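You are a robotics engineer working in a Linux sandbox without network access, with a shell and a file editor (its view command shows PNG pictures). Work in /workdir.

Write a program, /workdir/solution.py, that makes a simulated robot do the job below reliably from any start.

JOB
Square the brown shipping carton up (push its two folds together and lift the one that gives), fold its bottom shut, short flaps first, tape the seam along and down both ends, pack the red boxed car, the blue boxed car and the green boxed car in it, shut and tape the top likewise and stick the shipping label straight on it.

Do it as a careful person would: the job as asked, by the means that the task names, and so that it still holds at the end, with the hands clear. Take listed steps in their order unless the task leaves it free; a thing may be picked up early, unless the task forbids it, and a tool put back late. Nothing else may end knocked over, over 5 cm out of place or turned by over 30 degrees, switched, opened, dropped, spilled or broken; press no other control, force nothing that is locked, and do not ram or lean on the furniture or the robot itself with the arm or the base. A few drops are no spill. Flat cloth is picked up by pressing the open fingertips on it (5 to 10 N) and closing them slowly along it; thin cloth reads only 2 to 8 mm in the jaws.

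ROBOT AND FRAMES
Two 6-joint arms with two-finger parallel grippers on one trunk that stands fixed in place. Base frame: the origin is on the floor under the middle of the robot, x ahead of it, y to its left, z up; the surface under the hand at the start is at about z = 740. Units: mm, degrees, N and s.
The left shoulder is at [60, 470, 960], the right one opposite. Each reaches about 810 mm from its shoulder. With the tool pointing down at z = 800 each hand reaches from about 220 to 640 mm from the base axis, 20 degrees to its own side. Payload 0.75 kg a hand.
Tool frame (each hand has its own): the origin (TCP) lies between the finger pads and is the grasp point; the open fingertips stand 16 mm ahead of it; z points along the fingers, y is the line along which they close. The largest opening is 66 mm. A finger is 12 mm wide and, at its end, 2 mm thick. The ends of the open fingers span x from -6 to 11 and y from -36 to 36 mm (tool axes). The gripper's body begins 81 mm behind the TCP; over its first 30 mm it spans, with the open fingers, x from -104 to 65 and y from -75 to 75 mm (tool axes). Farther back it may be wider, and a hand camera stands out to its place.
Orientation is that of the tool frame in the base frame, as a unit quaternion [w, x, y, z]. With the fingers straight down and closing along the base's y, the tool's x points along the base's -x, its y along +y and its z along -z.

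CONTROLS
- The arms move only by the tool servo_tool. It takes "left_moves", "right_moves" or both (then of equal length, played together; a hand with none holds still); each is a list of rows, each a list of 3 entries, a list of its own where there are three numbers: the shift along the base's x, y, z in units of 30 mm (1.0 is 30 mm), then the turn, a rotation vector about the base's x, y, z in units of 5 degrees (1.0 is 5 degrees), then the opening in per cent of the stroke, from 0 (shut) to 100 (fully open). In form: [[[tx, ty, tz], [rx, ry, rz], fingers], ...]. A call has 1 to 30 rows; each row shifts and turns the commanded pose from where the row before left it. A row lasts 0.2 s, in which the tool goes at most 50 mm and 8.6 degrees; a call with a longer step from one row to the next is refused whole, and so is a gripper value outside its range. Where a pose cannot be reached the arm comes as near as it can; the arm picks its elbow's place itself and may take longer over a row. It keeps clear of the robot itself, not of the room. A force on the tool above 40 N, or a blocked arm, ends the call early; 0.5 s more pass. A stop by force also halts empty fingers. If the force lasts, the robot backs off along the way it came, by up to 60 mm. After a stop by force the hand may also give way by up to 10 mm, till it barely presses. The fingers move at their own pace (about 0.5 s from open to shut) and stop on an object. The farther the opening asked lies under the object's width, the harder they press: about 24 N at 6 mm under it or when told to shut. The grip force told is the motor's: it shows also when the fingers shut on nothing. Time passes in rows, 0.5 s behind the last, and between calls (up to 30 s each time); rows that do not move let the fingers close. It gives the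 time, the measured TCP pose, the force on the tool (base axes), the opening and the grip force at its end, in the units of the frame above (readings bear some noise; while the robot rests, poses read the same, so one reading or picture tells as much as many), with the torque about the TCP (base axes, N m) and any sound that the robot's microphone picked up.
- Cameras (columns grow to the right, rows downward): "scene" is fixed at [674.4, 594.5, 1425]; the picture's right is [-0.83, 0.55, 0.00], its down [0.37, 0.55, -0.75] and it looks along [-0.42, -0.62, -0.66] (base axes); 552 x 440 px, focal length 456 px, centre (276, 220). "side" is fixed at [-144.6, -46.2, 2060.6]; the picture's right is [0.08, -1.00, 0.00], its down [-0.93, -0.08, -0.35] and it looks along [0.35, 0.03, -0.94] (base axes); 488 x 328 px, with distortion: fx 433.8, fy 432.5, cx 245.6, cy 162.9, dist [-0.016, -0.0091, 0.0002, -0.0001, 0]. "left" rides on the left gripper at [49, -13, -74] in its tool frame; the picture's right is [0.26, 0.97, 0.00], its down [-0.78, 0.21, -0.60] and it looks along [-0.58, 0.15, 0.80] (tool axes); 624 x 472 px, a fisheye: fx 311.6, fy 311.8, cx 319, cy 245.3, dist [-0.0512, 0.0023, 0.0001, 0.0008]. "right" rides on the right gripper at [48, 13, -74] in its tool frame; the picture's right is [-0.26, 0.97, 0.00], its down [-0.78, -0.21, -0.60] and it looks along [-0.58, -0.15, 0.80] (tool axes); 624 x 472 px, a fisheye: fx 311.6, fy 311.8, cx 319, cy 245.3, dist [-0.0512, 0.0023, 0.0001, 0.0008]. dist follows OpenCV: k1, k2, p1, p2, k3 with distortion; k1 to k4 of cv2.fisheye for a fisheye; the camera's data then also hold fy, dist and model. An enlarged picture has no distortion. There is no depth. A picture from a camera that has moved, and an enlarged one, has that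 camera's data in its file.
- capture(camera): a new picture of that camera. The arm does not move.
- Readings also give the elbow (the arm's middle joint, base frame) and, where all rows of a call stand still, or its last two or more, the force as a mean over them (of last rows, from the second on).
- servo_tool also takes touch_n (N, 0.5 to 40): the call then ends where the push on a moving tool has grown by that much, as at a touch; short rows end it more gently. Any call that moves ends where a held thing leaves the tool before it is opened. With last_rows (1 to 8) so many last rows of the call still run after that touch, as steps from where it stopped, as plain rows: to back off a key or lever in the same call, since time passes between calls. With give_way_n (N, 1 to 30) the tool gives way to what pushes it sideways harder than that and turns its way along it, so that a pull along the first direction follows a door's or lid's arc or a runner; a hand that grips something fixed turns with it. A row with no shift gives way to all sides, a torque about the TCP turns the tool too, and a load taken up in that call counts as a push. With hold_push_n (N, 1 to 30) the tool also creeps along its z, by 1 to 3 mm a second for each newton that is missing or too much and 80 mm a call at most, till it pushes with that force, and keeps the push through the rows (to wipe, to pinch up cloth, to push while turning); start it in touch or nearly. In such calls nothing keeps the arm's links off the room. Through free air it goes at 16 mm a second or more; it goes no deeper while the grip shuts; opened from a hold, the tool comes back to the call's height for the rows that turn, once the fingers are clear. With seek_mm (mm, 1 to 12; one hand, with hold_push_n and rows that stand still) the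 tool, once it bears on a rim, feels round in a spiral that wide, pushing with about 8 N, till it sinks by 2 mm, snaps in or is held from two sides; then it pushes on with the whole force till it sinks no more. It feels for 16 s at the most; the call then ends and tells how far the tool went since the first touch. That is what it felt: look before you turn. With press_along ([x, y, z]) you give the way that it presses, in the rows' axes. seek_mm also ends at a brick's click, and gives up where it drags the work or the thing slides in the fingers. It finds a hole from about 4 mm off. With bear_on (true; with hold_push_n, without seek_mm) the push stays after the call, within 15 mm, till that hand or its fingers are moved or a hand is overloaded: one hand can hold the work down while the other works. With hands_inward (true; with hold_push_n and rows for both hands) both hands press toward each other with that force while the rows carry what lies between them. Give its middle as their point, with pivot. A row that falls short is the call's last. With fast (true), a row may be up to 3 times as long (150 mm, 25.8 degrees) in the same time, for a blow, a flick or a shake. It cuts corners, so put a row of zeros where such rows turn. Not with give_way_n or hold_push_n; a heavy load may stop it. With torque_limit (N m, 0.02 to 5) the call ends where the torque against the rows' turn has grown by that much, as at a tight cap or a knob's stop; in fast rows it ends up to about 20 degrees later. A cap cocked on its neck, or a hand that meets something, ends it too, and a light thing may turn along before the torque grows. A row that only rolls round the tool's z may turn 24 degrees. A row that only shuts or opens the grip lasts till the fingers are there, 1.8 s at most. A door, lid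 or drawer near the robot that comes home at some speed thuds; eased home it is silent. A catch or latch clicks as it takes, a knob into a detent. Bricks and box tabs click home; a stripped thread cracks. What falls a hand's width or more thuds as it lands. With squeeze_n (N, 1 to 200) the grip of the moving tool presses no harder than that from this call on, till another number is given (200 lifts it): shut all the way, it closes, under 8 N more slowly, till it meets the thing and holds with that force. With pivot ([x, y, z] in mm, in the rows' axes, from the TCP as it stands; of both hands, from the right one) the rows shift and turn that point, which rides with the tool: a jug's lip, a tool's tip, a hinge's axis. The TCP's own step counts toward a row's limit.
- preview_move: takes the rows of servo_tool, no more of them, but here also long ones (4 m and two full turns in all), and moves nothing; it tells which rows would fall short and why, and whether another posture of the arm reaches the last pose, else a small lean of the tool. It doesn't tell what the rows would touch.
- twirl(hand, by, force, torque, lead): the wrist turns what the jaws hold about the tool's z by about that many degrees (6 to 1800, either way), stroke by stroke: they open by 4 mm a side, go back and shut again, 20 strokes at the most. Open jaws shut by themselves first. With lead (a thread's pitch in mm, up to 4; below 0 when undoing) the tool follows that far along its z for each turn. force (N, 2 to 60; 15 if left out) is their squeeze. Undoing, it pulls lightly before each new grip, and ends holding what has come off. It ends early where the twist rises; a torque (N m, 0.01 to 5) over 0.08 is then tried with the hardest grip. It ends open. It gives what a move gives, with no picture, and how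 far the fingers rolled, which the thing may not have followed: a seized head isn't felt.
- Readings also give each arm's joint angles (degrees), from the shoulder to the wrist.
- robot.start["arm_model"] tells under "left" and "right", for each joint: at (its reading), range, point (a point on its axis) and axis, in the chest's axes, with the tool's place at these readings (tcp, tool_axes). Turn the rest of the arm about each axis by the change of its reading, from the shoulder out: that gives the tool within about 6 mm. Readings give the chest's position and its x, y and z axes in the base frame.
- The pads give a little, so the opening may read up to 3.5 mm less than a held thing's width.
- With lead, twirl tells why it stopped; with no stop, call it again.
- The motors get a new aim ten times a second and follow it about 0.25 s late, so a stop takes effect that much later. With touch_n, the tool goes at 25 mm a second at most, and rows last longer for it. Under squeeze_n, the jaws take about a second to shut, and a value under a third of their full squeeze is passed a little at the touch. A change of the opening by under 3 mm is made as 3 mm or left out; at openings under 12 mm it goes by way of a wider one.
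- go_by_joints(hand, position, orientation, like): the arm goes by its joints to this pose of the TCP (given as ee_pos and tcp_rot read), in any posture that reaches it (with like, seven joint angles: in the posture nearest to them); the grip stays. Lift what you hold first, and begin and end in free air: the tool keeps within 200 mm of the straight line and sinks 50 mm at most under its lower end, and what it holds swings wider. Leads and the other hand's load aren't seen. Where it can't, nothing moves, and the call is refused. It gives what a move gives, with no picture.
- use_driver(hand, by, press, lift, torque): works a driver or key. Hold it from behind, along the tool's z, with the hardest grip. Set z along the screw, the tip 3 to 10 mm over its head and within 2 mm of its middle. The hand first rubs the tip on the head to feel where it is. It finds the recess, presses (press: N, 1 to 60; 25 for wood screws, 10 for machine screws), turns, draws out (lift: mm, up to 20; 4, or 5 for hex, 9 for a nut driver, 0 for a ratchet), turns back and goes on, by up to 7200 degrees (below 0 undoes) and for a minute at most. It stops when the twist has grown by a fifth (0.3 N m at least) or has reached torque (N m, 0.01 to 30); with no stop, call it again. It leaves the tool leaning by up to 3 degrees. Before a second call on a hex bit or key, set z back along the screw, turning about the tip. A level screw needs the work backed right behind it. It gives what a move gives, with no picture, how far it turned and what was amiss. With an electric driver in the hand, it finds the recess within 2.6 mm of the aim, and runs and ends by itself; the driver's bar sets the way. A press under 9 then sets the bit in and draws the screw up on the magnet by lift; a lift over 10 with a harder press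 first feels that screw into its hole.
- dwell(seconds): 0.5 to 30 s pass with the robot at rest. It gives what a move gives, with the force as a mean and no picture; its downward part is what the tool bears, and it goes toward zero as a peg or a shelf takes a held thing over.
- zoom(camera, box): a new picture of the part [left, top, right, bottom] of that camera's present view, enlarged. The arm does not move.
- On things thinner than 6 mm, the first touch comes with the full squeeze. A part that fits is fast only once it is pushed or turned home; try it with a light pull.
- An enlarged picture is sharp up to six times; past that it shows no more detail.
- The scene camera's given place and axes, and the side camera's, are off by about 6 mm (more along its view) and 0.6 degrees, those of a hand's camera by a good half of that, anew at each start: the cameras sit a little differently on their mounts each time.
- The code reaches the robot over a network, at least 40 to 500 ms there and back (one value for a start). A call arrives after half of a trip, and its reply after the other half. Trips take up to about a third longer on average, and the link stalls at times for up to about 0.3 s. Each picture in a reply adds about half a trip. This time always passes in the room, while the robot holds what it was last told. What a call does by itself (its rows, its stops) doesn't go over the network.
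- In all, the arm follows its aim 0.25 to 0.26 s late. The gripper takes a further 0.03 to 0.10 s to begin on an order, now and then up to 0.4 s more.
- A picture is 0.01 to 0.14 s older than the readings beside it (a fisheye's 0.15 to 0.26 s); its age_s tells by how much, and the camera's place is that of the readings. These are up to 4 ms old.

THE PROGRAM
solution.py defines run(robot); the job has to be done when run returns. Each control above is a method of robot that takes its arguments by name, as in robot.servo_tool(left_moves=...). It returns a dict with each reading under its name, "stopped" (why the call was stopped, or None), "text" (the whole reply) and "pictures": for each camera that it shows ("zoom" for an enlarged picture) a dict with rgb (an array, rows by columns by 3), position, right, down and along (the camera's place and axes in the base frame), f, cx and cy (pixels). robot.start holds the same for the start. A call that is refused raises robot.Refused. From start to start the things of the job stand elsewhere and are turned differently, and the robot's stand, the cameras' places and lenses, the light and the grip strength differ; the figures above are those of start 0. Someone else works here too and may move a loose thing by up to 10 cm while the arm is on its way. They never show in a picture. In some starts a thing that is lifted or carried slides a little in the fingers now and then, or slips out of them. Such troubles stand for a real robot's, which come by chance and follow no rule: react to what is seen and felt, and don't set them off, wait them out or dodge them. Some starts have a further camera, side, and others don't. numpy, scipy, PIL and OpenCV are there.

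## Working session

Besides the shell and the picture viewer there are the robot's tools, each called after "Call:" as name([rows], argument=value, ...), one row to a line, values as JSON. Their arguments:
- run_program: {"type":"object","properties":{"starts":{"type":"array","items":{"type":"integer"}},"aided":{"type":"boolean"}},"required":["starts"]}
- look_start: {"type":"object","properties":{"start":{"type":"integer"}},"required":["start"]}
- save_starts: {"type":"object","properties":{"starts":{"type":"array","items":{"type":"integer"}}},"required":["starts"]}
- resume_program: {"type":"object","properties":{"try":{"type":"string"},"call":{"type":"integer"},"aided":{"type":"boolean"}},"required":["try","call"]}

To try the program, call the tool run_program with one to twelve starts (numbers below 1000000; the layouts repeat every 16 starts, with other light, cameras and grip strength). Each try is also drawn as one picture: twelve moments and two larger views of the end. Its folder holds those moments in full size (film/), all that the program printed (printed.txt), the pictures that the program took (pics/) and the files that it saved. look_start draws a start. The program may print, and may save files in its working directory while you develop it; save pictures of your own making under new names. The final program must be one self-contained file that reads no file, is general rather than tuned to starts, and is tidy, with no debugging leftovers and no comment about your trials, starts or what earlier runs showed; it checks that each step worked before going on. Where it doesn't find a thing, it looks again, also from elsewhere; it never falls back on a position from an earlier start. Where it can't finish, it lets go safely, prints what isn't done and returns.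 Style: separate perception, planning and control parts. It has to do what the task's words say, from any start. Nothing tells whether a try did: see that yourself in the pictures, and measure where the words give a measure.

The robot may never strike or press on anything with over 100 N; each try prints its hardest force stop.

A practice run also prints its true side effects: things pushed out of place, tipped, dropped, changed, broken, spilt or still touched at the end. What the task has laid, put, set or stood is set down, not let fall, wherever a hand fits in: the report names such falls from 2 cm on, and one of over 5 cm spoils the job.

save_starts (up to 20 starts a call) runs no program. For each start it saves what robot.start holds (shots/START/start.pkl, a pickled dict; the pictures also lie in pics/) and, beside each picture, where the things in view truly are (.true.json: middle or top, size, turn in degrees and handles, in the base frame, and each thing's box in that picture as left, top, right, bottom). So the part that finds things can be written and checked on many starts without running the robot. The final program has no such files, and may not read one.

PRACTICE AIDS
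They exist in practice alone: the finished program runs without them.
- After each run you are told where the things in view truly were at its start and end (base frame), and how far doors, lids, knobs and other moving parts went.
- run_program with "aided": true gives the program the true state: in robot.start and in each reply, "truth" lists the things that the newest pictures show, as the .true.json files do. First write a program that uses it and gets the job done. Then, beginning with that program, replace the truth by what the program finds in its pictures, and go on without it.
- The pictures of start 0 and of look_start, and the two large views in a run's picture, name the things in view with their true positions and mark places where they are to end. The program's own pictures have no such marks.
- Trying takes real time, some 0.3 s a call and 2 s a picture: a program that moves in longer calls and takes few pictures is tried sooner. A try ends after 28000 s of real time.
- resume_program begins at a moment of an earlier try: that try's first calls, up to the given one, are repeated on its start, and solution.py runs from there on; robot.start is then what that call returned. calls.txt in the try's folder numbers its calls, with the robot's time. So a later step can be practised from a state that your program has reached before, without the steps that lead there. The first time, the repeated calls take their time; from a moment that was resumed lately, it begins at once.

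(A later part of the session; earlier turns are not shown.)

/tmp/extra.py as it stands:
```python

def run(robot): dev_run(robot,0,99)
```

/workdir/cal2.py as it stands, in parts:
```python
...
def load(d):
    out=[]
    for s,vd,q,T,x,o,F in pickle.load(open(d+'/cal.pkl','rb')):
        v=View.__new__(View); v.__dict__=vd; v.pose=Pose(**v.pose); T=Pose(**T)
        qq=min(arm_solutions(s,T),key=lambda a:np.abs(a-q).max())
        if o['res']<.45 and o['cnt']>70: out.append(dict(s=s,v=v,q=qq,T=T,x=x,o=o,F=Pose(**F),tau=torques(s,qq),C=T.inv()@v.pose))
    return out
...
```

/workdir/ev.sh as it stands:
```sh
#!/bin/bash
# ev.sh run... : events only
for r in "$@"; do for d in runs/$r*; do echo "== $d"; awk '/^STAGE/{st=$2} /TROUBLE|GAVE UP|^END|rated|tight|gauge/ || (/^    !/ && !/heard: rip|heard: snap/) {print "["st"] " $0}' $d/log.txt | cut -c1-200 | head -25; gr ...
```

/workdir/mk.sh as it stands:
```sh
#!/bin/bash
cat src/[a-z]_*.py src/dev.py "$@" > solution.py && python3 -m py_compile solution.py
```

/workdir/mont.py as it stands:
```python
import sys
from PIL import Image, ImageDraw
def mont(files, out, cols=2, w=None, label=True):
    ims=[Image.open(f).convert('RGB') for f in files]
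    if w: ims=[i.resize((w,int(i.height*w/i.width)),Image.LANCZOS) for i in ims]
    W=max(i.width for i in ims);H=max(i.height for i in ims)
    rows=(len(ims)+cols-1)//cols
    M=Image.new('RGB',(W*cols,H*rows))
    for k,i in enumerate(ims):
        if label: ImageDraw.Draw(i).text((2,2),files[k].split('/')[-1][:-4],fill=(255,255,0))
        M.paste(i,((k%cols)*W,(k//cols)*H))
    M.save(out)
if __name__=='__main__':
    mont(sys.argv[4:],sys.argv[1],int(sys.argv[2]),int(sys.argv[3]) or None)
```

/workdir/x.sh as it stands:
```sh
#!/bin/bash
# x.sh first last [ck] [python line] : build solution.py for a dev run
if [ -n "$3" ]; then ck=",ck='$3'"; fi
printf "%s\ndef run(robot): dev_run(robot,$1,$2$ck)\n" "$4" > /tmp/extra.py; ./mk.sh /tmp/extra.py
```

Call:
run_program(starts=[0,2,7,10], aided=true)

```text
start 0: the program ran to its end; ended at 368 s after 167 calls; force stops 0; side effects: none; picture: runs/091_start0/film.png
truly, at the start (base frame, mm): brown shipping carton middle [297.0, 29.0, 742.0], turned -61.0 degrees; red boxed car middle [226.0, 232.0, 761.0], turned 85.0 degrees; brown shipping carton inside top [256.0, 7.0, 816.0], turned -61.0 degrees; blue boxed car middle [338.0, 291.0, 761.0], turned -85.0 degrees; green boxed car middle [529.0, 259.0, 761.0], turned 63.0 degrees; shipping label middle [430.0, -291.0, 815.0], turned -77.0 degrees; brown shipping carton back wall middle [367.0, -97.0, 751.0], turned to 178.0 degrees (shut 90.0, open 0.0); brown shipping carton back bottom flap middle [288.0, -141.0, 751.0], turned to 0.0 degrees (shut 90.0, open 0.0); brown shipping carton back top flap middle [446.0, -54.0, 751.0], turned to 0.0 degrees (shut 90.0, open 0.0); brown shipping carton left wall middle [283.0, 53.0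, 748.0], turned to 2.0 degrees (shut 90.0, open 0.0); brown shipping carton front bottom flap middle [218.0, -14.0, 742.0], turned to 0.0 degrees (shut 90.0, open 0.0); brown shipping carton front top flap middle [376.0, 73.0, 742.0], turned to 0.0 degrees (shut 90.0, open 0.0); brown shipping carton left bottom flap middle [208.0, 12.0, 748.0], turned to 0.0 degrees (shut 90.0, open 0.0); brown shipping carton left top flap middle [359.0, 95.0, 748.0], turned to 0.0 degrees (shut 90.0, open 0.0); label feeder middle [456.0, -285.0, 777.0], turned -77.0 degrees; carton leaflet middle [668.0, -101.0, 873.0], turned -84.0 degrees
truly, at the end (base frame, mm): brown shipping carton middle [383.0, 30.0, 742.0], turned -64.0 degrees; red boxed car middle [226.0, 232.0, 761.0], turned 85.0 degrees; brown shipping carton inside top [340.0, 9.0, 816.0], turned -64.0 degrees; blue boxed car middle [338.0, 291.0, 761.0], turned -85.0 degrees; green boxed car middle [529.0, 264.0, 761.0], turned 63.0 degrees; shipping label middle [430.0, -291.0, 815.0], turned -77.0 degrees; red tape gun middle [315.0, -329.0, 769.0], turned -70.0 degrees; label feeder middle [456.0, -285.0, 777.0], turned -77.0 degrees; guide pillar middle [255.0, -645.0, 775.0], turned -90.0 degrees; cavity insert middle [335.0, -650.0, 753.0], turned 86.0 degrees; brown shipping carton left top flap middle [421.0, 148.0, 815.0], turned to 0.0 degrees (shut 90.0, open 0.0); cavity insert middle [410.0, -650.0, 753.0], turned -87.0 degrees; guide pillar middle [255.0, -705.0, 775.0], turned -90.0 degrees; brown shipping carton left wall middle [343.0, 110.0, 815.0], turned to 80.2 degrees (shut 90.0, open 0.0); brown shipping carton right bottom flap middle [355.0, -111.0, 815.0], turned to 0.0 degrees (shut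 90.0, open 0.0); cavity insert middle [335.0, -725.0, 753.0], turned -90.0 degrees
truly, parts that move: brown shipping carton back wall turns from 90 (shut) to 0 (open) degrees: 178 at the start, 45 to 178 on the way, 99.8 at the end; brown shipping carton back bottom flap turns from 90 (shut) to 0 (open) degrees: 0 at the start, 0 to 0.3 on the way, 0.3 at the end; brown shipping carton back top flap turns from 90 (shut) to 0 (open) degrees: 0 at the start, -0.8 to 0 on the way, -0.6 at the end; brown shipping carton left wall turns from 90 (shut) to 0 (open) degrees: 2 at the start, 2 to 135 on the way, 80.2 at the end; brown shipping carton front bottom flap turns from 90 (shut) to 0 (open) degrees: 0 at the start, 0 to 1.2 on the way, 1.2 at the end; brown shipping carton front top flap turns from 90 (shut) to 0 (open) degrees: 0 at the start, 0 to 5.9 on the way, 1 at the end; brown shipping carton left bottom flap turns from 90 (shut) to 0 (open) degrees: 0 at the start, 0 to 0 on the way, 0 at the end; brown shipping carton left top flap turns from 90 (shut) to 0 (open) degrees: 0 at the start, 0 to 0 on the way, 0 at the end

start 2: the program ran to its end; ended at 438 s after 163 calls; force stops 0; side effects: none; picture: runs/091_start2/film.png
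truly, at the start (base frame, mm): brown shipping carton middle [384.0, 182.0, 742.0], turned -58.0 degrees; red boxed car middle [266.0, 432.0, 761.0], turned 66.0 degrees; brown shipping carton inside top [344.0, 157.0, 816.0], turned -58.0 degrees; blue boxed car middle [566.0, 397.0, 761.0], turned 73.0 degrees; green boxed car middle [435.0, 401.0, 761.0], turned 145.0 degrees; shipping label middle [587.0, -175.0, 815.0], turned -87.0 degrees; brown shipping carton back bottom flap middle [383.0, 11.0, 751.0], turned to 0.0 degrees (shut 90.0, open 0.0); brown shipping carton front bottom flap middle [308.0, 135.0, 742.0], turned to 0.0 degrees (shut 90.0, open 0.0); brown shipping carton left bottom flap middle [296.0, 160.0, 748.0], turned to 0.0 degrees (shut 90.0, open 0.0); brown shipping carton back wall middle [460.0, 58.0, 751.0], turned to 178.0 degrees (shut 90.0, open 0.0); brown shipping carton left wall middle [370.0, 205.0, 748.0], turned to 2.0 degrees (shut 90.0, open 0.0); red tape gun middle [339.0, -209.0, 769.0], turned -68.0 degrees; brown shipping carton left top flap middle [443.0, 250.0, 748.0], turned to 0.0 degrees (shut 90.0, open 0.0); brown shipping carton back top flap middle [537.0, 105.0, 751.0], turned to 0.0 degrees (shut 90.0, open 0.0); brown shipping carton front top flap middle [461.0, 229.0, 742.0], turned to 0.0 degrees (shut 90.0, open 0.0); label feeder middle [612.0, -174.0, 777.0], turned -87.0 degrees
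truly, at the end (base frame, mm): brown shipping carton middle [442.0, -32.0, 742.0], turned -73.0 degrees; red boxed car middle [266.0, 432.0, 761.0], turned 66.0 degrees; brown shipping carton inside top [397.0, -46.0, 816.0], turned -73.0 degrees; blue boxed car middle [566.0, 397.0, 761.0], turned 73.0 degrees; green boxed car middle [435.0, 401.0, 761.0], turned 145.0 degrees; shipping label middle [587.0, -175.0, 815.0], turned -87.0 degrees; guide pillar middle [305.0, -495.0, 775.0], turned -90.0 degrees; guide pillar middle [305.0, -555.0, 775.0], turned -90.0 degrees; red tape gun middle [372.0, -321.0, 769.0], turned -50.0 degrees; cavity insert middle [385.0, -500.0, 753.0], turned 86.0 degrees; cavity insert middle [385.0, -575.0, 753.0], turned -90.0 degrees; cavity insert middle [460.0, -500.0, 753.0], turned -87.0 degrees; cavity insert middle [460.0, -575.0, 753.0], turned 94.0 degrees; brown shipping carton right bottom flap middle [393.0, -164.0, 815.0], turned to 0.0 degrees (shut 90.0, open 0.0); clamp bar middle [280.0, -655.0, 746.0], turned -3.0 degrees; brown shipping carton back bottom flap middle [361.0, -77.0, 889.0], turned to 0.1 degrees (shut 90.0, open 0.0)
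truly, parts that move: brown shipping carton back bottom flap turns from 90 (shut) to 0 (open) degrees: 0 at the start, 0 to 0.1 on the way, 0.1 at the end; brown shipping carton front bottom flap turns from 90 (shut) to 0 (open) degrees: 0 at the start, 0 to 0.2 on the way, 0.2 at the end; brown shipping carton left bottom flap turns from 90 (shut) to 0 (open) degrees: 0 at the start, 0 to 0 on the way, 0 at the end; brown shipping carton back wall turns from 90 (shut) to 0 (open) degrees: 178 at the start, 45 to 178 on the way, 97.3 at the end; brown shipping carton left wall turns from 90 (shut) to 0 (open) degrees: 2 at the start, 2 to 135 on the way, 82.7 at the end; brown shipping carton left top flap turns from 90 (shut) to 0 (open) degrees: 0 at the start, 0 to 0 on the way, 0 at the end; brown shipping carton back top flap turns from 90 (shut) to 0 (open) degrees: 0 at the start, 0 to 0 on the way, 0 at the end; brown shipping carton front top flap turns from 90 (shut) to 0 (open) degrees: 0 at the start, 0 to 5.1 on the way, 1.3 at the end

start 7: the program ran to its end; ended at 277 s after 126 calls; force stops 0; side effects: none; picture: runs/091_start7/film.png
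truly, at the start (base frame, mm): brown shipping carton middle [497.0, 52.0, 742.0], turned -98.0 degrees; red boxed car middle [245.0, 134.0, 761.0], turned -101.0 degrees; brown shipping carton inside top [451.0, 59.0, 816.0], turned -98.0 degrees; blue boxed car middle [378.0, 247.0, 761.0], turned -83.0 degrees; green boxed car middle [567.0, 296.0, 761.0], turned 70.0 degrees; shipping label middle [592.0, -358.0, 815.0], turned -96.0 degrees; brown shipping carton back bottom flap middle [387.0, -78.0, 751.0], turned to 0.0 degrees (shut 90.0, open 0.0); brown shipping carton left bottom flap middle [416.0, 92.0, 748.0], turned to 0.0 degrees (shut 90.0, open 0.0); brown shipping carton back wall middle [476.0, -91.0, 751.0], turned to 178.0 degrees (shut 90.0, open 0.0); brown shipping carton front bottom flap middle [408.0, 65.0, 742.0], turned to 0.0 degrees (shut 90.0, open 0.0); brown shipping carton left wall middle [501.0, 80.0, 748.0], turned to 2.0 degrees (shut 90.0, open 0.0); brown shipping carton back top flap middle [566.0, -104.0, 751.0], turned to 0.0 degrees (shut 90.0, open 0.0); brown shipping carton left top flap middle [587.0, 67.0, 748.0], turned to 0.0 degrees (shut 90.0, open 0.0); brown shipping carton front top flap middle [587.0, 39.0, 742.0], turned to 0.0 degrees (shut 90.0, open 0.0); red tape gun middle [315.0, -392.0, 769.0], turned -68.0 degrees; carton leaflet middle [736.0, -24.0, 873.0], turned -88.0 degrees
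truly, at the end (base frame, mm): brown shipping carton middle [433.0, 30.0, 742.0], turned -84.0 degrees; red boxed car middle [245.0, 134.0, 761.0], turned -101.0 degrees; brown shipping carton inside top [386.0, 25.0, 816.0], turned -84.0 degrees; blue boxed car middle [378.0, 247.0, 761.0], turned -83.0 degrees; green boxed car middle [567.0, 296.0, 761.0], turned 70.0 degrees; shipping label middle [592.0, -358.0, 815.0], turned -96.0 degrees; red tape gun middle [315.0, -392.0, 769.0], turned -68.0 degrees; guide pillar middle [305.0, -645.0, 775.0], turned -90.0 degrees; cavity insert middle [385.0, -650.0, 753.0], turned 86.0 degrees; guide pillar middle [305.0, -705.0, 775.0], turned -90.0 degrees; cavity insert middle [460.0, -650.0, 753.0], turned -87.0 degrees; brown shipping carton left bottom flap middle [338.0, 100.0, 813.0], turned to 0.0 degrees (shut 90.0, open 0.0); brown shipping carton right bottom flap middle [360.0, -102.0, 812.0], turned to -0.0 degrees (shut 90.0, open 0.0); brown shipping carton left wall middle [424.0, 109.0, 813.0], turned to 72.2 degrees (shut 90.0, open 0.0); label feeder middle [618.0, -361.0, 777.0], turned -96.0 degrees; cavity insert middle [385.0, -725.0, 753.0], turned -90.0 degrees
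truly, parts that move: brown shipping carton back bottom flap turns from 90 (shut) to 0 (open) degrees: 0 at the start, 0 to 0.2 on the way, 0.2 at the end; brown shipping carton left bottom flap turns from 90 (shut) to 0 (open) degrees: 0 at the start, 0 to 0 on the way, 0 at the end; brown shipping carton back wall turns from 90 (shut) to 0 (open) degrees: 178 at the start, 45 to 178 on the way, 107.8 at the end; brown shipping carton front bottom flap turns from 90 (shut) to 0 (open) degrees: 0 at the start, 0 to 1.3 on the way, 1.3 at the end; brown shipping carton left wall turns from 90 (shut) to 0 (open) degrees: 2 at the start, 2 to 135 on the way, 72.2 at the end; brown shipping carton back top flap turns from 90 (shut) to 0 (open) degrees: 0 at the start, 0 to 0 on the way, 0 at the end; brown shipping carton left top flap turns from 90 (shut) to 0 (open) degrees: 0 at the start, 0 to 0 on the way, 0 at the end; brown shipping carton front top flap turns from 90 (shut) to 0 (open) degrees: 0 at the start, -0.5 to 5.4 on the way, 1.1 at the end

start 10: the program ran to its end; ended at 1128 s after 545 calls; force stops 0; side effects: none; picture: runs/091_start10/film.png
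truly, at the start (base frame, mm): brown shipping carton middle [382.0, 57.0, 742.0], turned -90.0 degrees; red boxed car middle [361.0, 307.0, 761.0], turned 109.0 degrees; brown shipping carton inside top [335.0, 57.0, 816.0], turned -90.0 degrees; blue boxed car middle [472.0, 301.0, 761.0], turned -92.0 degrees; green boxed car middle [662.0, 250.0, 761.0], turned -142.0 degrees; shipping label middle [531.0, -282.0, 815.0], turned -99.0 degrees; brown shipping carton back wall middle [381.0, -88.0, 751.0], turned to 178.0 degrees (shut 90.0, open 0.0); brown shipping carton back bottom flap middle [291.0, -87.0, 751.0], turned to 0.0 degrees (shut 90.0, open 0.0); brown shipping carton right wall middle [381.0, -116.0, 744.0], turned to 2.0 degrees (shut 90.0, open 0.0); brown shipping carton right bottom flap middle [295.0, -115.0, 744.0], turned to -0.0 degrees (shut 90.0, open 0.0); brown shipping carton back top flap middle [471.0, -88.0, 751.0], turned to 0.0 degrees (shut 90.0, open 0.0); brown shipping carton front bottom flap middle [292.0, 57.0, 742.0], turned to 0.0 degrees (shut 90.0, open 0.0); brown shipping carton left wall middle [382.0, 85.0, 748.0], turned to 2.0 degrees (shut 90.0, open 0.0); brown shipping carton right top flap middle [467.0, -116.0, 744.0], turned to -0.0 degrees (shut 90.0, open 0.0); brown shipping carton left bottom flap middle [296.0, 85.0, 748.0], turned to 0.0 degrees (shut 90.0, open 0.0); brown shipping carton front top flap middle [472.0, 57.0, 742.0], turned to 0.0 degrees (shut 90.0, open 0.0)
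truly, at the end (base frame, mm): brown shipping carton middle [344.0, 40.0, 795.0], turned 65.0 degrees; red boxed car middle [440.0, 68.0, 769.0], turned 152.0 degrees; brown shipping carton inside top [411.0, 8.0, 748.0], turned 65.0 degrees; blue boxed car middle [386.0, -55.0, 769.0], turned -19.0 degrees; green boxed car middle [413.0, 8.0, 765.0], turned 154.0 degrees; shipping label middle [531.0, -282.0, 815.0], turned -99.0 degrees; brown shipping carton front top flap middle [333.0, 45.0, 883.0], turned to -19.1 degrees (shut 90.0, open 0.0); brown shipping carton right top flap middle [455.0, 100.0, 881.0], turned to -0.0 degrees (shut 90.0, open 0.0); brown shipping carton back top flap middle [490.0, -28.0, 883.0], turned to -19.6 degrees (shut 90.0, open 0.0); brown shipping carton left top flap middle [368.0, -84.0, 881.0], turned to 0.2 degrees (shut 90.0, open 0.0); brown shipping carton right wall middle [455.0, 100.0, 795.0], turned to 89.5 degrees (shut 90.0, open 0.0); brown shipping carton back wall middle [479.0, -23.0, 795.0], turned to 90.5 degrees (shut 90.0, open 0.0); brown shipping carton left wall middle [368.0, -84.0, 795.0], turned to 89.5 degrees (shut 90.0, open 0.0); brown shipping carton right bottom flap middle [439.0, 67.0, 746.0], turned to 89.7 degrees (shut 90.0, open 0.0); brown shipping carton front bottom flap middle [377.0, 24.0, 742.0], turned to 90.0 degrees (shut 90.0, open 0.0); brown shipping carton left bottom flap middle [383.0, -50.0, 746.0], turned to 89.7 degrees (shut 90.0, open 0.0)
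truly, parts that move: brown shipping carton back wall turns from 90 (shut) to 0 (open) degrees: 178 at the start, 45 to 178 on the way, 90.5 at the end; brown shipping carton back bottom flap turns from 90 (shut) to 0 (open) degrees: 0 at the start, 0 to 90.3 on the way, 89.9 at the end; brown shipping carton right wall turns from 90 (shut) to 0 (open) degrees: 2 at the start, 2 to 90.5 on the way, 89.5 at the end; brown shipping carton right bottom flap turns from 90 (shut) to 0 (open) degrees: -0 at the start, -0 to 133.6 on the way, 89.7 at the end; brown shipping carton back top flap turns from 90 (shut) to 0 (open) degrees: 0 at the start, -44.3 to 2 on the way, -19.6 at the end; brown shipping carton front bottom flap turns from 90 (shut) to 0 (open) degrees: 0 at the start, 0 to 90.3 on the way, 90 at the end; brown shipping carton left wall turns from 90 (shut) to 0 (open) degrees: 2 at the start, 2 to 135 on the way, 89.5 at the end; brown shipping carton right top flap turns from 90 (shut) to 0 (open) degrees: -0 at the start, -0 to -0 on the way, -0 at the end
```

```bash
cd /workdir; ./ev.sh 091
```

```text
== runs/091_start0
[0]   gauge (-3,-1,-2) -0.5
[1]   rated make_room (295,-335,740)-70 22 15 23 5
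[1]   rated best_grip G(-47,0,28)(6,-4,-7) 5
[1]   tight reach_for right 5 6 robot step1.0 (50,33,120,-16,68,-51)
[1]   tight set_down right -0 -3 feeder label step0.5 (59,21,123,-32,62,-31)
[2]   rated place_flat_carton (440,10,749)-85 2 5 4 7 17
[2]   rated place_flat_carton (441,13,749)-85 4 4 10
[2]   rated best_standing (430,40,920)-102 34 4 4 29 29
[2]   tight open_flat_carton left 4 5 blue car box step6.0 (31,34,107,30,30,103)
[2]   tight open_flat_carton right 4 5 feeder body step2.0 (34,40,90,13,44,109)
[2]   TROUBLE 153 the carton is not found as expected @ _run_code:88 <module>:74 run:2785 square_up:2155 see_carton:1930
[2]   TROUBLE 167 it does not stand square @ _run_module_as_main:203 _run_code:88 <module>:74 run:2785 square_up:2162
[2] GAVE UP Trouble('it does not stand square')
== runs/091_start10
[0]   gauge (-7,3,-2) -0.2
[9]   rated best_grip G(-33,0,19)(-5,0,-9) -inf
[9]   rated best_grip G(33,0,19)(5,0,-9) -inf
[9]   TROUBLE 455 the green car is not found @ <module>:74 run:2785 pack:2447 pack_car:2491 find:1893
[9]   TROUBLE 483 the green car is not found @ <module>:74 run:2785 pack:2447 pack_car:2491 find:1893
[9]   TROUBLE 511 the green car is not found @ <module>:74 run:2785 pack:2447 pack_car:2491 find:1893
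[9]   TROUBLE 539 the green car is not found @ <module>:74 run:2785 pack:2447 pack_car:2491 find:1893
[9]   TROUBLE 545 it does not get into the carton @ _run_module_as_main:203 _run_code:88 <module>:74 run:2785 pack:2452
[9] GAVE UP Trouble('it does not get into the carton')
== runs/091_start2
[0]   gauge (5,-1,-2) -1.0
[2]   TROUBLE 149 the carton is not found as expected @ _run_code:88 <module>:74 run:2785 square_up:2155 see_carton:1930
[2]   TROUBLE 163 it does not stand square @ _run_module_as_main:203 _run_code:88 <module>:74 run:2785 square_up:2162
[2] GAVE UP Trouble('it does not stand square')
== runs/091_start7
[0]   gauge (2,6,-2) 0.0
[2]     ! 101 servo_tool  ['heard: thud']
[2]   TROUBLE 112 the carton is not found as expected @ _run_code:88 <module>:74 run:2785 square_up:2155 see_carton:1930
[2]   TROUBLE 126 it does not stand square @ _run_module_as_main:203 _run_code:88 <module>:74 run:2785 square_up:2162
[2] GAVE UP Trouble('it does not stand square')
```

```bash
cd /workdir; for s in 0 2 7; do grep -n "do open_flat\|do place_flat\|STAGE 2\|carton 0\|fit flat_st" runs/091_start$s/log.txt | cut -c1-420 | head -14; done; python3 - <<'E'
import glob
from PIL import Image
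fs=[sorted(glob.glob(f'/workdir/runs/091_start{s}/v*.view')) for s in (0,2,7)]
print([len(f) for f in fs]); print(sorted(glob.glob('/workdir/runs/091_start7/film/*')))
E
```

```text
33:STAGE 2 squaring the carton up call 83 clock 172.3 cpu 33
36:  fit flat_stayed card 0089l,0090r (292,27,740)-62 d [-2.  -1.3 -0.1] a0.60 
37:   do place_flat_carton 2199 #100 (0,1,-1)/(-1,0,-1) (-2,1,-4)/(-1,-1,-3) (-1,1,-3)/(-1,-1,-3) (-2,1,-3)/(-2,-1,-3) (0,1,-2)/(-3,0,-4) (-1,1,-3)/(-2,0,-4) (-2,-1,-2)/(-3,-3,-4) (-2,-1,-2)/(-3,-3,-4) (-2,-1,-2)/(-3,-3,-4) (0,1,2)/(-1,0,3)
48:  fit flat_stayed card 0111l,0112r (433,84,740)-86 d [-1.8 -0.8 -0.6] a0.49 
49:   do open_flat_carton 2215 #113 (-1,1,-1)/(0,1,0)
50:   do open_flat_carton 2217 #118 (1,-1,-1)/(1,2,0) (1,-1,-1)/(0,2,0)
51:   do open_flat_carton 2222 #119 (0,0,-1)/(-2,-1,0)
52:   do open_flat_carton 2224 #128 (-1,-7,0)/(1,2,-2) (-3,-1,-2)/(0,-1,-2) (-1,4,-1)/(0,4,0) (-1,4,-1)/(-2,4,1) (-1,3,-2)/(-3,4,0) (-1,3,-2)/(-5,4,-1)
53:   do open_flat_carton 2226 #142 (-1,-2,2)/(-6,4,-1) (2,4,0)/(1,-4,0) (0,3,0)/(0,-3,0) (0,3,0)/(0,-4,-1) (-1,3,-1)/(3,-6,-1) (-1,3,-1)/(3,-6,-1) (-4,0,-4)/(0,-2,-4) (-1,1,-3)/(-1,-3,-4) (-4,-3,-2)/(-7,5,-1) (-13,-11,-2)/(-21,19,-1) (0,3,0)/(-1,-1,-3) (1,3,-1)/(-1,-1,-2) (-1,2,-1)/(-1,1,0) (0,2,-1)/(-2,1,0)
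54:  carton 0144l,0146r (425,36,920)-74 d (-5,-4,0) (54,4,54,19) skew2 a0.21 | fbf=1.2 ftf=1 lw=80.2 rtf=-1.3 err(88,28) -10
55:  carton 0144l,0146r,0148l,0150r (387,28,920)-41 d (-43,-12,0) (54,88,54,46) skew22 a0.23 | fbf=1.2 ftf=1 lw=80.2 rtf=-1.3 err(50,21) 23
56:  carton 0144l,0146r,0148l,0150r,0151l (360,10,920)-82 d (-70,-30,0) (72,-21,54,85) skew-11 a0.10 | fbf=1.2 ftf=1 lw=80.2 rtf=-1.3 err(23,3) -17
28:STAGE 2 squaring the carton up call 79 clock 217.8 cpu 34
30:  fit flat_stayed card 0084l,0085r (388,178,740)-58 d [-0.5 -2.9  1.4] a0.52 
31:   do place_flat_carton 2199 #95 (0,0,0)/(0,-1,-1) (-1,1,-2)/(-1,0,-4) (-1,1,-1)/(-1,0,-4) (-1,1,-1)/(-1,0,-4) (-3,0,-1)/(-3,-1,-4) (-3,0,-1)/(-3,-2,-4) (-3,0,-1)/(-3,-2,-4) (-3,0,-1)/(-3,-2,-4) (-2,0,-2)/(-3,-2,-5) (-1,-1,2)/(-1,0,2)
38:  fit flat_stayed card 0107l,0108r (393,171,740)-75 d [-1.  -1.  -0.4] a0.57 
39:   do open_flat_carton 2215 #109 (0,1,0)/(0,0,1)
40:   do open_flat_carton 2217 #114 (1,0,-1)/(-2,-1,-3) (1,0,-1)/(-1,0,-1)
41:   do open_flat_carton 2222 #115 (1,0,0)/(-1,1,1)
42:   do open_flat_carton 2224 #124 (-1,-5,0)/(-2,0,-2) (-2,1,-1)/(-3,-1,-2) (0,4,-1)/(-3,2,0) (0,4,-1)/(-3,2,0) (0,3,-1)/(-3,2,-1) (-1,3,-1)/(-3,1,-2)
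43:   do open_flat_carton 2226 #138 (0,0,2)/(-5,3,-1) (1,3,0)/(4,-5,0) (-1,2,0)/(3,-3,1) (1,2,1)/(3,-5,1) (0,1,0)/(3,-6,-1) (0,1,0)/(4,-5,-1) (0,1,-1)/(2,-4,-3) (1,1,0)/(4,-5,-1) (0,0,-1)/(1,-1,2) (-3,-3,-1)/(-7,10,5) (1,2,0)/(3,-3,0) (0,1,-1)/(1,-2,-1) (0,0,0)/(0,-1,-1) (-1,0,0)/(1,0,-1)
44:  carton 0140l,0142r (480,-25,920)-72 d (50,35,0) (54,20,54,-9) skew-6 a0.26 | ftf=1.3 lw=82.7 err(82,22) 2
45:  carton 0140l,0142r,0144l,0146r (444,-45,920)-146 d (14,15,0) (54,73,54,97) skew-2 a0.16 | ftf=1.3 lw=82.7 err(46,2) -72
46:  carton 0140l,0142r,0144l,0146r,0148l (434,-56,920)-161 d (4,4,0) (72,101,72,85) skew1 a0.27 | ftf=1.3 lw=82.7 err(36,-9) -87
21:STAGE 2 squaring the carton up call 69 clock 155.4 cpu 34
24:  fit flat_stayed card 0072l,0073r (498,58,740)-98 d [-1.1  0.3 -0.4] a0.55 
25:   do open_flat_carton 2215 #74 (1,2,-1)/(1,1,0)
26:   do open_flat_carton 2217 #78 (-1,1,-1)/(0,0,-1) (-1,1,0)/(0,1,-1)
27:   do open_flat_carton 2222 #79 (-1,1,0)/(-1,1,1)
28:   do open_flat_carton 2224 #87 (-2,-3,0)/(-1,1,-1) (-2,0,-1)/(-2,-1,-1) (0,2,-1)/(-2,3,0) (-1,2,-1)/(-3,5,0) (-2,-1,-1)/(-5,8,0) (-2,-1,-2)/(-1,0,-1)
30:   do open_flat_carton 2226 #101 (-3,-4,2)/(-4,2,-2) (4,5,1)/(1,-5,0) (2,6,-1)/(1,-4,0) (2,4,0)/(2,-4,-3) (2,4,-2)/(2,-5,-2) (-1,1,0)/(4,-4,-2) (1,3,-2)/(1,-1,-6) (1,2,-1)/(2,-3,-2) (1,1,-2)/(1,0,-1) (-1,-1,-2)/(-9,10,1) (1,3,-1)/(2,-4,-2) (0,1,-2)/(1,-1,-3) (0,0,-1)/(0,0,-2) (1,1,-1)/(0,1,-3)
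31:  carton 0103l,0105r (460,30,920)-79 d (30,20,0) (54,2,54,-2) skew1 a0.24 | fbf=1.3 ftf=1.1 lw=72.2 err(71,-1) 5
32:  carton 0103l,0105r,0107l,0109r (437,-1,920)-159 d (7,-11,0) (72,93,72,125) skew-6 a0.19 | fbf=1.3 ftf=1.1 lw=72.2 err(49,-32) -75
33:  carton 0103l,0105r,0107l,0109r,0111l (432,8,920)-111 d (2,-2,0) (72,48,54,86) skew-20 a0.13 | fbf=1.3 ftf=1.1 lw=72.2 err(44,-23) -27
[48, 48, 43]
['/workdir/runs/091_start7/film/00_0s.png', '/workdir/runs/091_start7/film/01_18s.png', '/workdir/runs/091_start7/film/02_35s.png', '/workdir/runs/091_start7/film/03_60s.png', '/workdir/runs/091_start7/film/04_85s.png', '/workdir/runs/091_start7/film/05_100s.png', '/workdir/runs/091_start7/film/06_120s.png', '/workdir/runs/091_start7/film/07_146s.png', '/workdir/runs/091_start7/film/08_175s.png', '/workdir/runs/091_start7/film/09_207s.png', '/workdir/runs/091_start7/film/10_239s.png', '/workdir/runs/091_start7/film/11_277s.png']
```

```bash
cd /workdir; ./x.sh 2 2 091_start7 "FILM=lambda who,n: n>8; CAMS=['left','right']"; grep STAGE runs/091_start7/log.txt
```

```text
STAGE 0 finding the things call 0 clock 0.0 cpu 1
STAGE 1 making room call 58 clock 135.8 cpu 29
STAGE 2 squaring the carton up call 69 clock 155.4 cpu 34
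```

```bash
cd /workdir; ./x.sh 2 2 091_start7 "FILM=lambda who,n: n>8; CAMS=['left','scene']"
```

```text
(no output)
```

Call:
resume_program(try="091_start7", call=69)

```text
start 7: the program ran to its end; ended at 235 s after 65 calls; force stops 0; side effects: none; picture: runs/092_start7/film.png
truly, at the start (base frame, mm): brown shipping carton middle [497.0, 52.0, 742.0], turned -98.0 degrees; red boxed car middle [245.0, 134.0, 761.0], turned -101.0 degrees; brown shipping carton inside top [451.0, 59.0, 816.0], turned -98.0 degrees; blue boxed car middle [378.0, 247.0, 761.0], turned -83.0 degrees; green boxed car middle [567.0, 296.0, 761.0], turned 70.0 degrees; shipping label middle [592.0, -358.0, 815.0], turned -96.0 degrees; brown shipping carton back bottom flap middle [387.0, -78.0, 751.0], turned to 0.0 degrees (shut 90.0, open 0.0); brown shipping carton left bottom flap middle [416.0, 92.0, 748.0], turned to 0.0 degrees (shut 90.0, open 0.0); brown shipping carton back wall middle [476.0, -91.0, 751.0], turned to 178.0 degrees (shut 90.0, open 0.0); brown shipping carton front bottom flap middle [408.0, 65.0, 742.0], turned to 0.0 degrees (shut 90.0, open 0.0); brown shipping carton left wall middle [501.0, 80.0, 748.0], turned to 2.0 degrees (shut 90.0, open 0.0); brown shipping carton back top flap middle [566.0, -104.0, 751.0], turned to 0.0 degrees (shut 90.0, open 0.0); brown shipping carton left top flap middle [587.0, 67.0, 748.0], turned to 0.0 degrees (shut 90.0, open 0.0); brown shipping carton front top flap middle [587.0, 39.0, 742.0], turned to 0.0 degrees (shut 90.0, open 0.0); red tape gun middle [315.0, -392.0, 769.0], turned -68.0 degrees; carton leaflet middle [736.0, -24.0, 873.0], turned -88.0 degrees
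truly, at the end (base frame, mm): brown shipping carton middle [362.0, 0.0, 866.0], turned -89.0 degrees; red boxed car middle [245.0, 134.0, 761.0], turned -101.0 degrees; brown shipping carton inside top [436.0, 1.0, 914.0], turned -89.0 degrees; blue boxed car middle [378.0, 247.0, 761.0], turned -83.0 degrees; green boxed car middle [567.0, 296.0, 761.0], turned 70.0 degrees; shipping label middle [592.0, -358.0, 815.0], turned -96.0 degrees; brown shipping carton left bottom flap middle [435.0, 107.0, 953.0], turned to 0.0 degrees (shut 90.0, open 0.0); brown shipping carton right bottom flap middle [437.0, -97.0, 953.0], turned to -0.0 degrees (shut 90.0, open 0.0); brown shipping carton back bottom flap middle [510.0, 10.0, 957.0], turned to 0.0 degrees (shut 90.0, open 0.0); brown shipping carton left wall middle [435.0, 107.0, 866.0], turned to 93.3 degrees (shut 90.0, open 0.0); brown shipping carton right wall middle [437.0, -97.0, 866.0], turned to 93.3 degrees (shut 90.0, open 0.0); brown shipping carton front bottom flap middle [362.0, 0.0, 957.0], turned to 0.0 degrees (shut 90.0, open 0.0); brown shipping carton back wall middle [510.0, 10.0, 866.0], turned to 86.7 degrees (shut 90.0, open 0.0); brown shipping carton left top flap middle [435.0, 107.0, 780.0], turned to 0.0 degrees (shut 90.0, open 0.0); brown shipping carton right top flap middle [437.0, -97.0, 780.0], turned to 0.3 degrees (shut 90.0, open 0.0); brown shipping carton back top flap middle [510.0, 10.0, 776.0], turned to -0.1 degrees (shut 90.0, open 0.0)
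truly, parts that move: brown shipping carton back bottom flap turns from 90 (shut) to 0 (open) degrees: 0 at the start, 0 to 0 on the way, 0 at the end; brown shipping carton left bottom flap turns from 90 (shut) to 0 (open) degrees: 0 at the start, 0 to 0 on the way, 0 at the end; brown shipping carton back wall turns from 90 (shut) to 0 (open) degrees: 178 at the start, 45 to 178 on the way, 86.7 at the end; brown shipping carton front bottom flap turns from 90 (shut) to 0 (open) degrees: 0 at the start, 0 to 0 on the way, 0 at the end; brown shipping carton left wall turns from 90 (shut) to 0 (open) degrees: 2 at the start, 2 to 135 on the way, 93.3 at the end; brown shipping carton back top flap turns from 90 (shut) to 0 (open) degrees: 0 at the start, -0.1 to 0 on the way, -0.1 at the end; brown shipping carton left top flap turns from 90 (shut) to 0 (open) degrees: 0 at the start, 0 to 0 on the way, 0 at the end; brown shipping carton front top flap turns from 90 (shut) to 0 (open) degrees: 0 at the start, -1.6 to 5.3 on the way, 1 at the end
```

```bash
cd /workdir; d=$(ls -d runs/* | tail -1); grep "do open_flat\|TROUB\|thud\|END" $d/log.txt | cut -c1-400; python3 mont.py m.png 6 330 $d/f0[2-9]*.png $d/f10*.png
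```

```text
   do open_flat_carton 2215 #74 (0,1,-2)/(1,-1,0)
   do open_flat_carton 2217 #77 (1,-1,0)/(-2,-1,-1) (0,-1,0)/(-2,0,-1)
   do open_flat_carton 2222 #78 (1,0,-1)/(0,0,2)
   do open_flat_carton 2224 #87 (-4,-6,0)/(-2,1,-1) (-4,-1,-1)/(-3,-1,-1) (-1,3,-1)/(-2,4,1) (-1,3,-1)/(-4,7,2) (-3,-1,-1)/(-4,8,2) (-4,-4,-2)/(-9,14,0)
   do open_flat_carton 2226 #101 (-8,-14,4)/(-5,11,4) (-2,0,3)/(-1,1,0) (1,4,0)/(2,-4,-1) (1,3,0)/(2,-4,-3) (3,4,0)/(3,-5,-2) (1,2,1)/(4,-5,-2) (-2,0,-3)/(2,-3,-4) (1,1,-2)/(3,-2,-2) (-1,0,-1)/(1,0,-1) (-6,-6,2)/(-8,11,1) (1,2,-1)/(3,-3,-1) (1,2,-2)/(2,-2,-3) (0,1,-1)/(-1,1,-2) (0,1,-1)/(0,1,-1)
END call 106 clock 235.0 cpu 10
```

View /workdir/m.png

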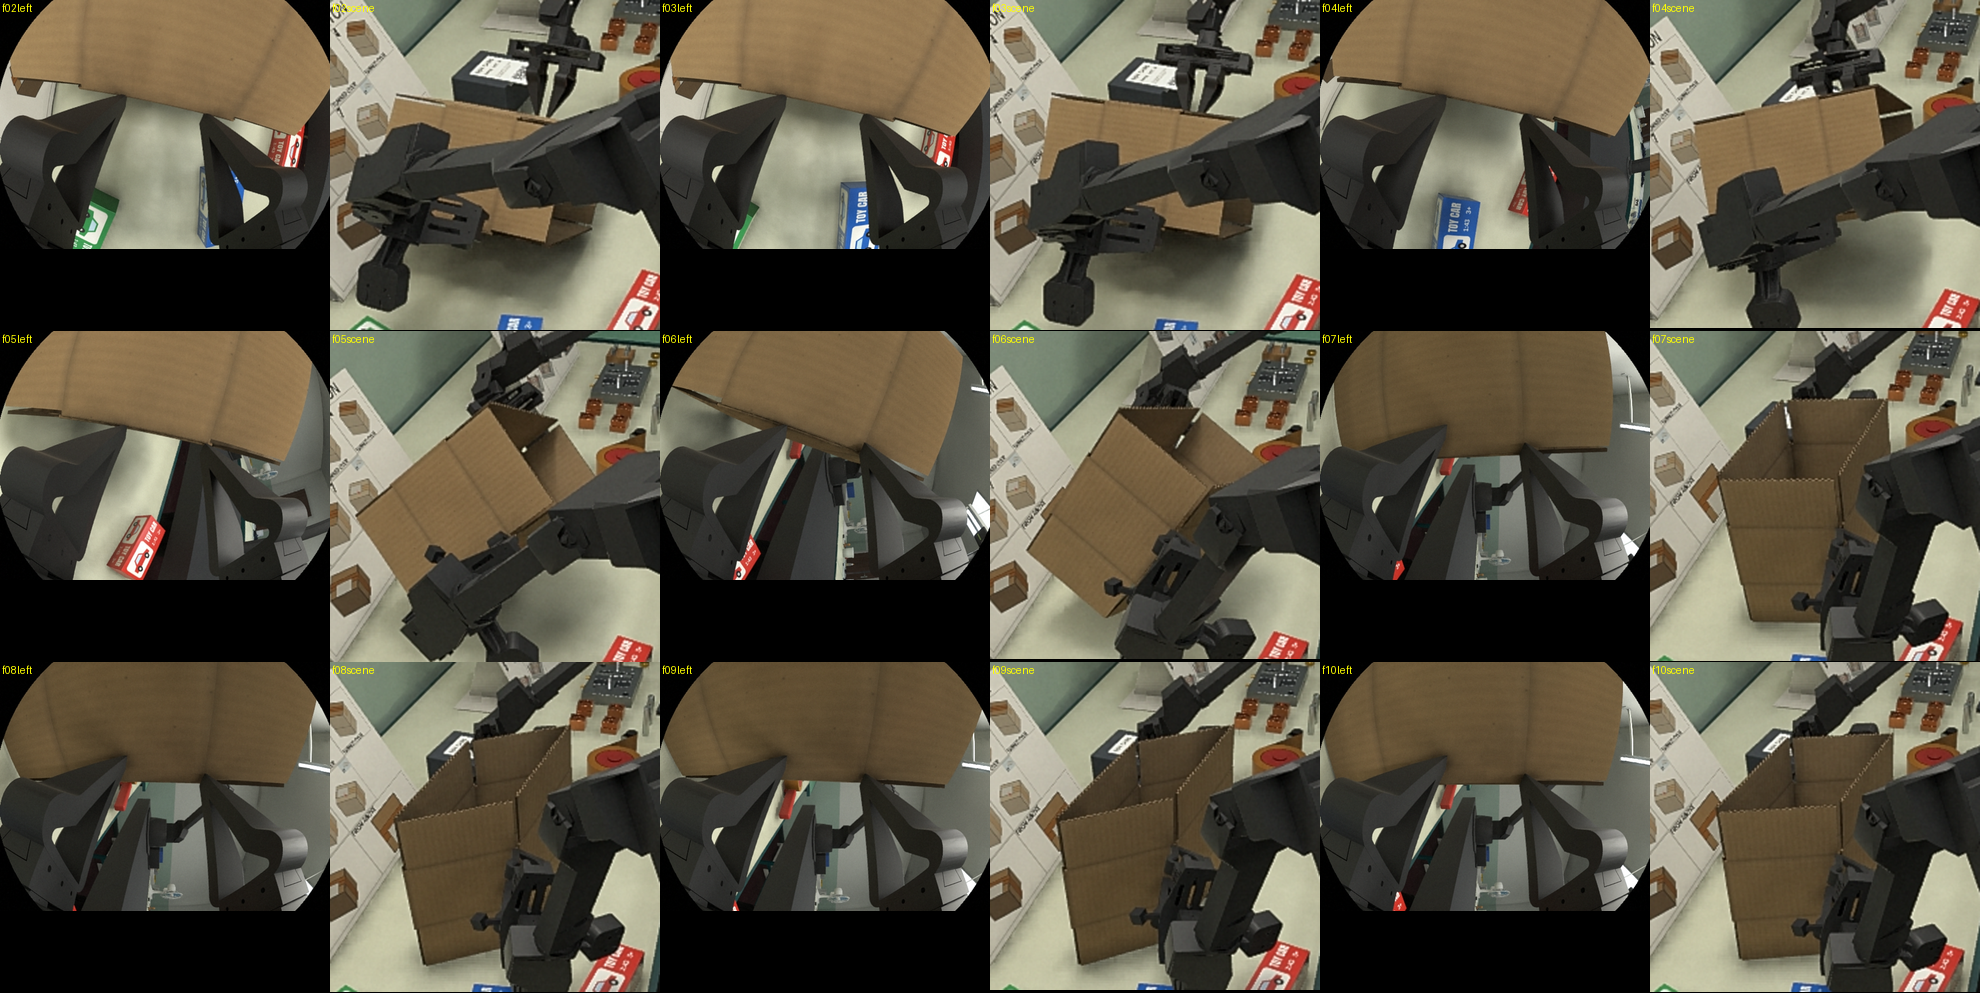

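```bash
cd /workdir; cat t6.py | head -40; python3 - <<'E'
import pickle
L=pickle.load(open('layouts.pkl','rb'))
for s in range(16): print(s,' '.join(f"{k[:4]}({v[0]:.0f},{v[1]:.0f},{v[3]:.0f})" for k,v in L[s].items()))
E
```

```text
from tl import *
LAY=pickle.load(open('layouts.pkl','rb'))
def setup(s):
    L={k:Pose(v[:3],rot_z(v[3])) for k,v in LAY[s].items()}; B=dict(FIXTURES)
    for n in L:
        if n!='flat': B.update({f'{n} {k}':b for k,b in (leaflet_boxes if n=='leaflet' else THINGS[n].boxes)(L[n]).items()})
    return L,B
def why(side,poses,B,hand,without=()):
    room=Room(side,ArmErrors(side),hand,{k:b for k,b in B.items() if not k.startswith(tuple(without))}); q,sc=room.best_posture(poses,rest_joints(side))
    if q is None: return -99,'x'
    P=[a.toward(b,x) for a,b in zip(poses,poses[1:]+poses[-1:]) for x in (0,.25,.5,.75)]; w=[(30,'')]
    for q in room.follow(P,q) or []: g=room.gaps(q)[:-1]; w.append(min((g.min(),room.names[g.argmin()].split()[0][:3]),(2*joint_margin(q),'j'),(q[2]-20,'e'),(2*abs(q[4])-10,'w')))
    return min(w)[0],min(w)[1]+'-'*int(q[4]<0)
f=lambda r:'%3.0f%-4s'%r if r[0]>-99 else '  x    '
if __name__=='__main__':
  for s in range(16):
    L,B=setup(s); flat=L['flat']; o=f'{s:2d} L'
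    for lean in (20,10,0,-10):
        o+=f(why('left',[beside_folds(flat,8,h,h,lean)['left'] for h in (50,3)],B,hand_balls('left',50),('table',)))
    o+=' R'
    for lean in (20,14,8,0):
        o+=f(why('right',[beside_folds(flat,8,50,50,lean)['right'],beside_folds(flat,8,4,4,lean)['right']]+track(opening_steps(flat,4,6,lean),'right'),B,hand_balls('right',50),('table',)))
    print(o)
0 flat(297,29,-61) red (226,232,85) blue(338,291,-85) gree(529,259,63) feed(430,-291,-77) gun(253,-374,-78) leaf(578,-110,-84)
1 flat(495,66,-103) red (405,366,-53) blue(659,246,-18) gree(543,375,-80) feed(643,-376,-59) gun(387,-354,-70) leaf(778,86,-91)
2 flat(384,182,-58) red (266,432,66) blue(566,397,73) gree(435,401,145) feed(587,-175,-87) gun(323,-215,-68) leaf(666,180,-94)
3 flat(438,21,-105) red (436,219,-98) blue(334,365,173) gree(546,235,-79) feed(598,-407,-60) gun(380,-399,-74) leaf(665,73,-78)
4 flat(396,104,-105) red (308,383,-74) blue(395,399,-92) gree(531,328,-60) feed(584,-281,-66) gun(388,-319,-72) leaf(671,35,-84)
5 flat(408,-8,-106) red (303,210,111) blue(410,213,-78) gree(550,184,-19) feed(558,-328,-95) gun(376,-446,-80) leaf(727,28,-91)
6 flat(340,126,-71) red (327,379,77) blue(433,349,-83) gree(528,276,80) feed(568,-198,-95) gun(369,-267,-76) leaf(625,117,-80)
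7 flat(497,52,-98) red (245,134,-101) blue(378,247,-83) gree(567,296,70) feed(592,-358,-96) gun(299,-399,-68) leaf(646,-27,-88)
8 flat(378,77,-94) red (311,351,-67) blue(420,283,87) gree(566,316,82) feed(557,-245,-60) gun(338,-340,-70) leaf(760,0,-90)
9 flat(379,103,-64) red (347,313,-91) blue(464,335,89) gree(599,337,-129) feed(571,-284,-86) gun(386,-304,-81) leaf(760,0,-90)
10 flat(382,57,-90) red (361,307,109) blue(472,301,-92) gree(662,250,-142) feed(531,-282,-99) gun(350,-330,-72) leaf(760,0,-90)
11 flat(458,53,-96) red (325,276,-79) blue(458,332,110) gree(686,193,-168) feed(596,-418,-126) gun(350,-330,-72) leaf(760,0,-90)
12 flat(374,-5,-97) red (241,247,-84) blue(469,177,89) gree(442,316,145) feed(527,-355,-97) gun(292,-388,-66) leaf(578,12,-92)
13 flat(459,152,-115) red (278,318,112) blue(385,369,-90) gree(575,412,74) feed(502,-176,-66) gun(350,-330,-72) leaf(760,0,-90)
14 flat(361,111,-101) red (266,329,-86) blue(458,335,-95) gree(548,107,-98) feed(497,-310,-62) gun(293,-317,-73) leaf(664,91,-88)
15 flat(457,145,-103) red (367,376,-109) blue(466,371,-89) gree(628,326,-43) feed(639,-302,-127) gun(463,-299,-84) leaf(760,0,-90)
```

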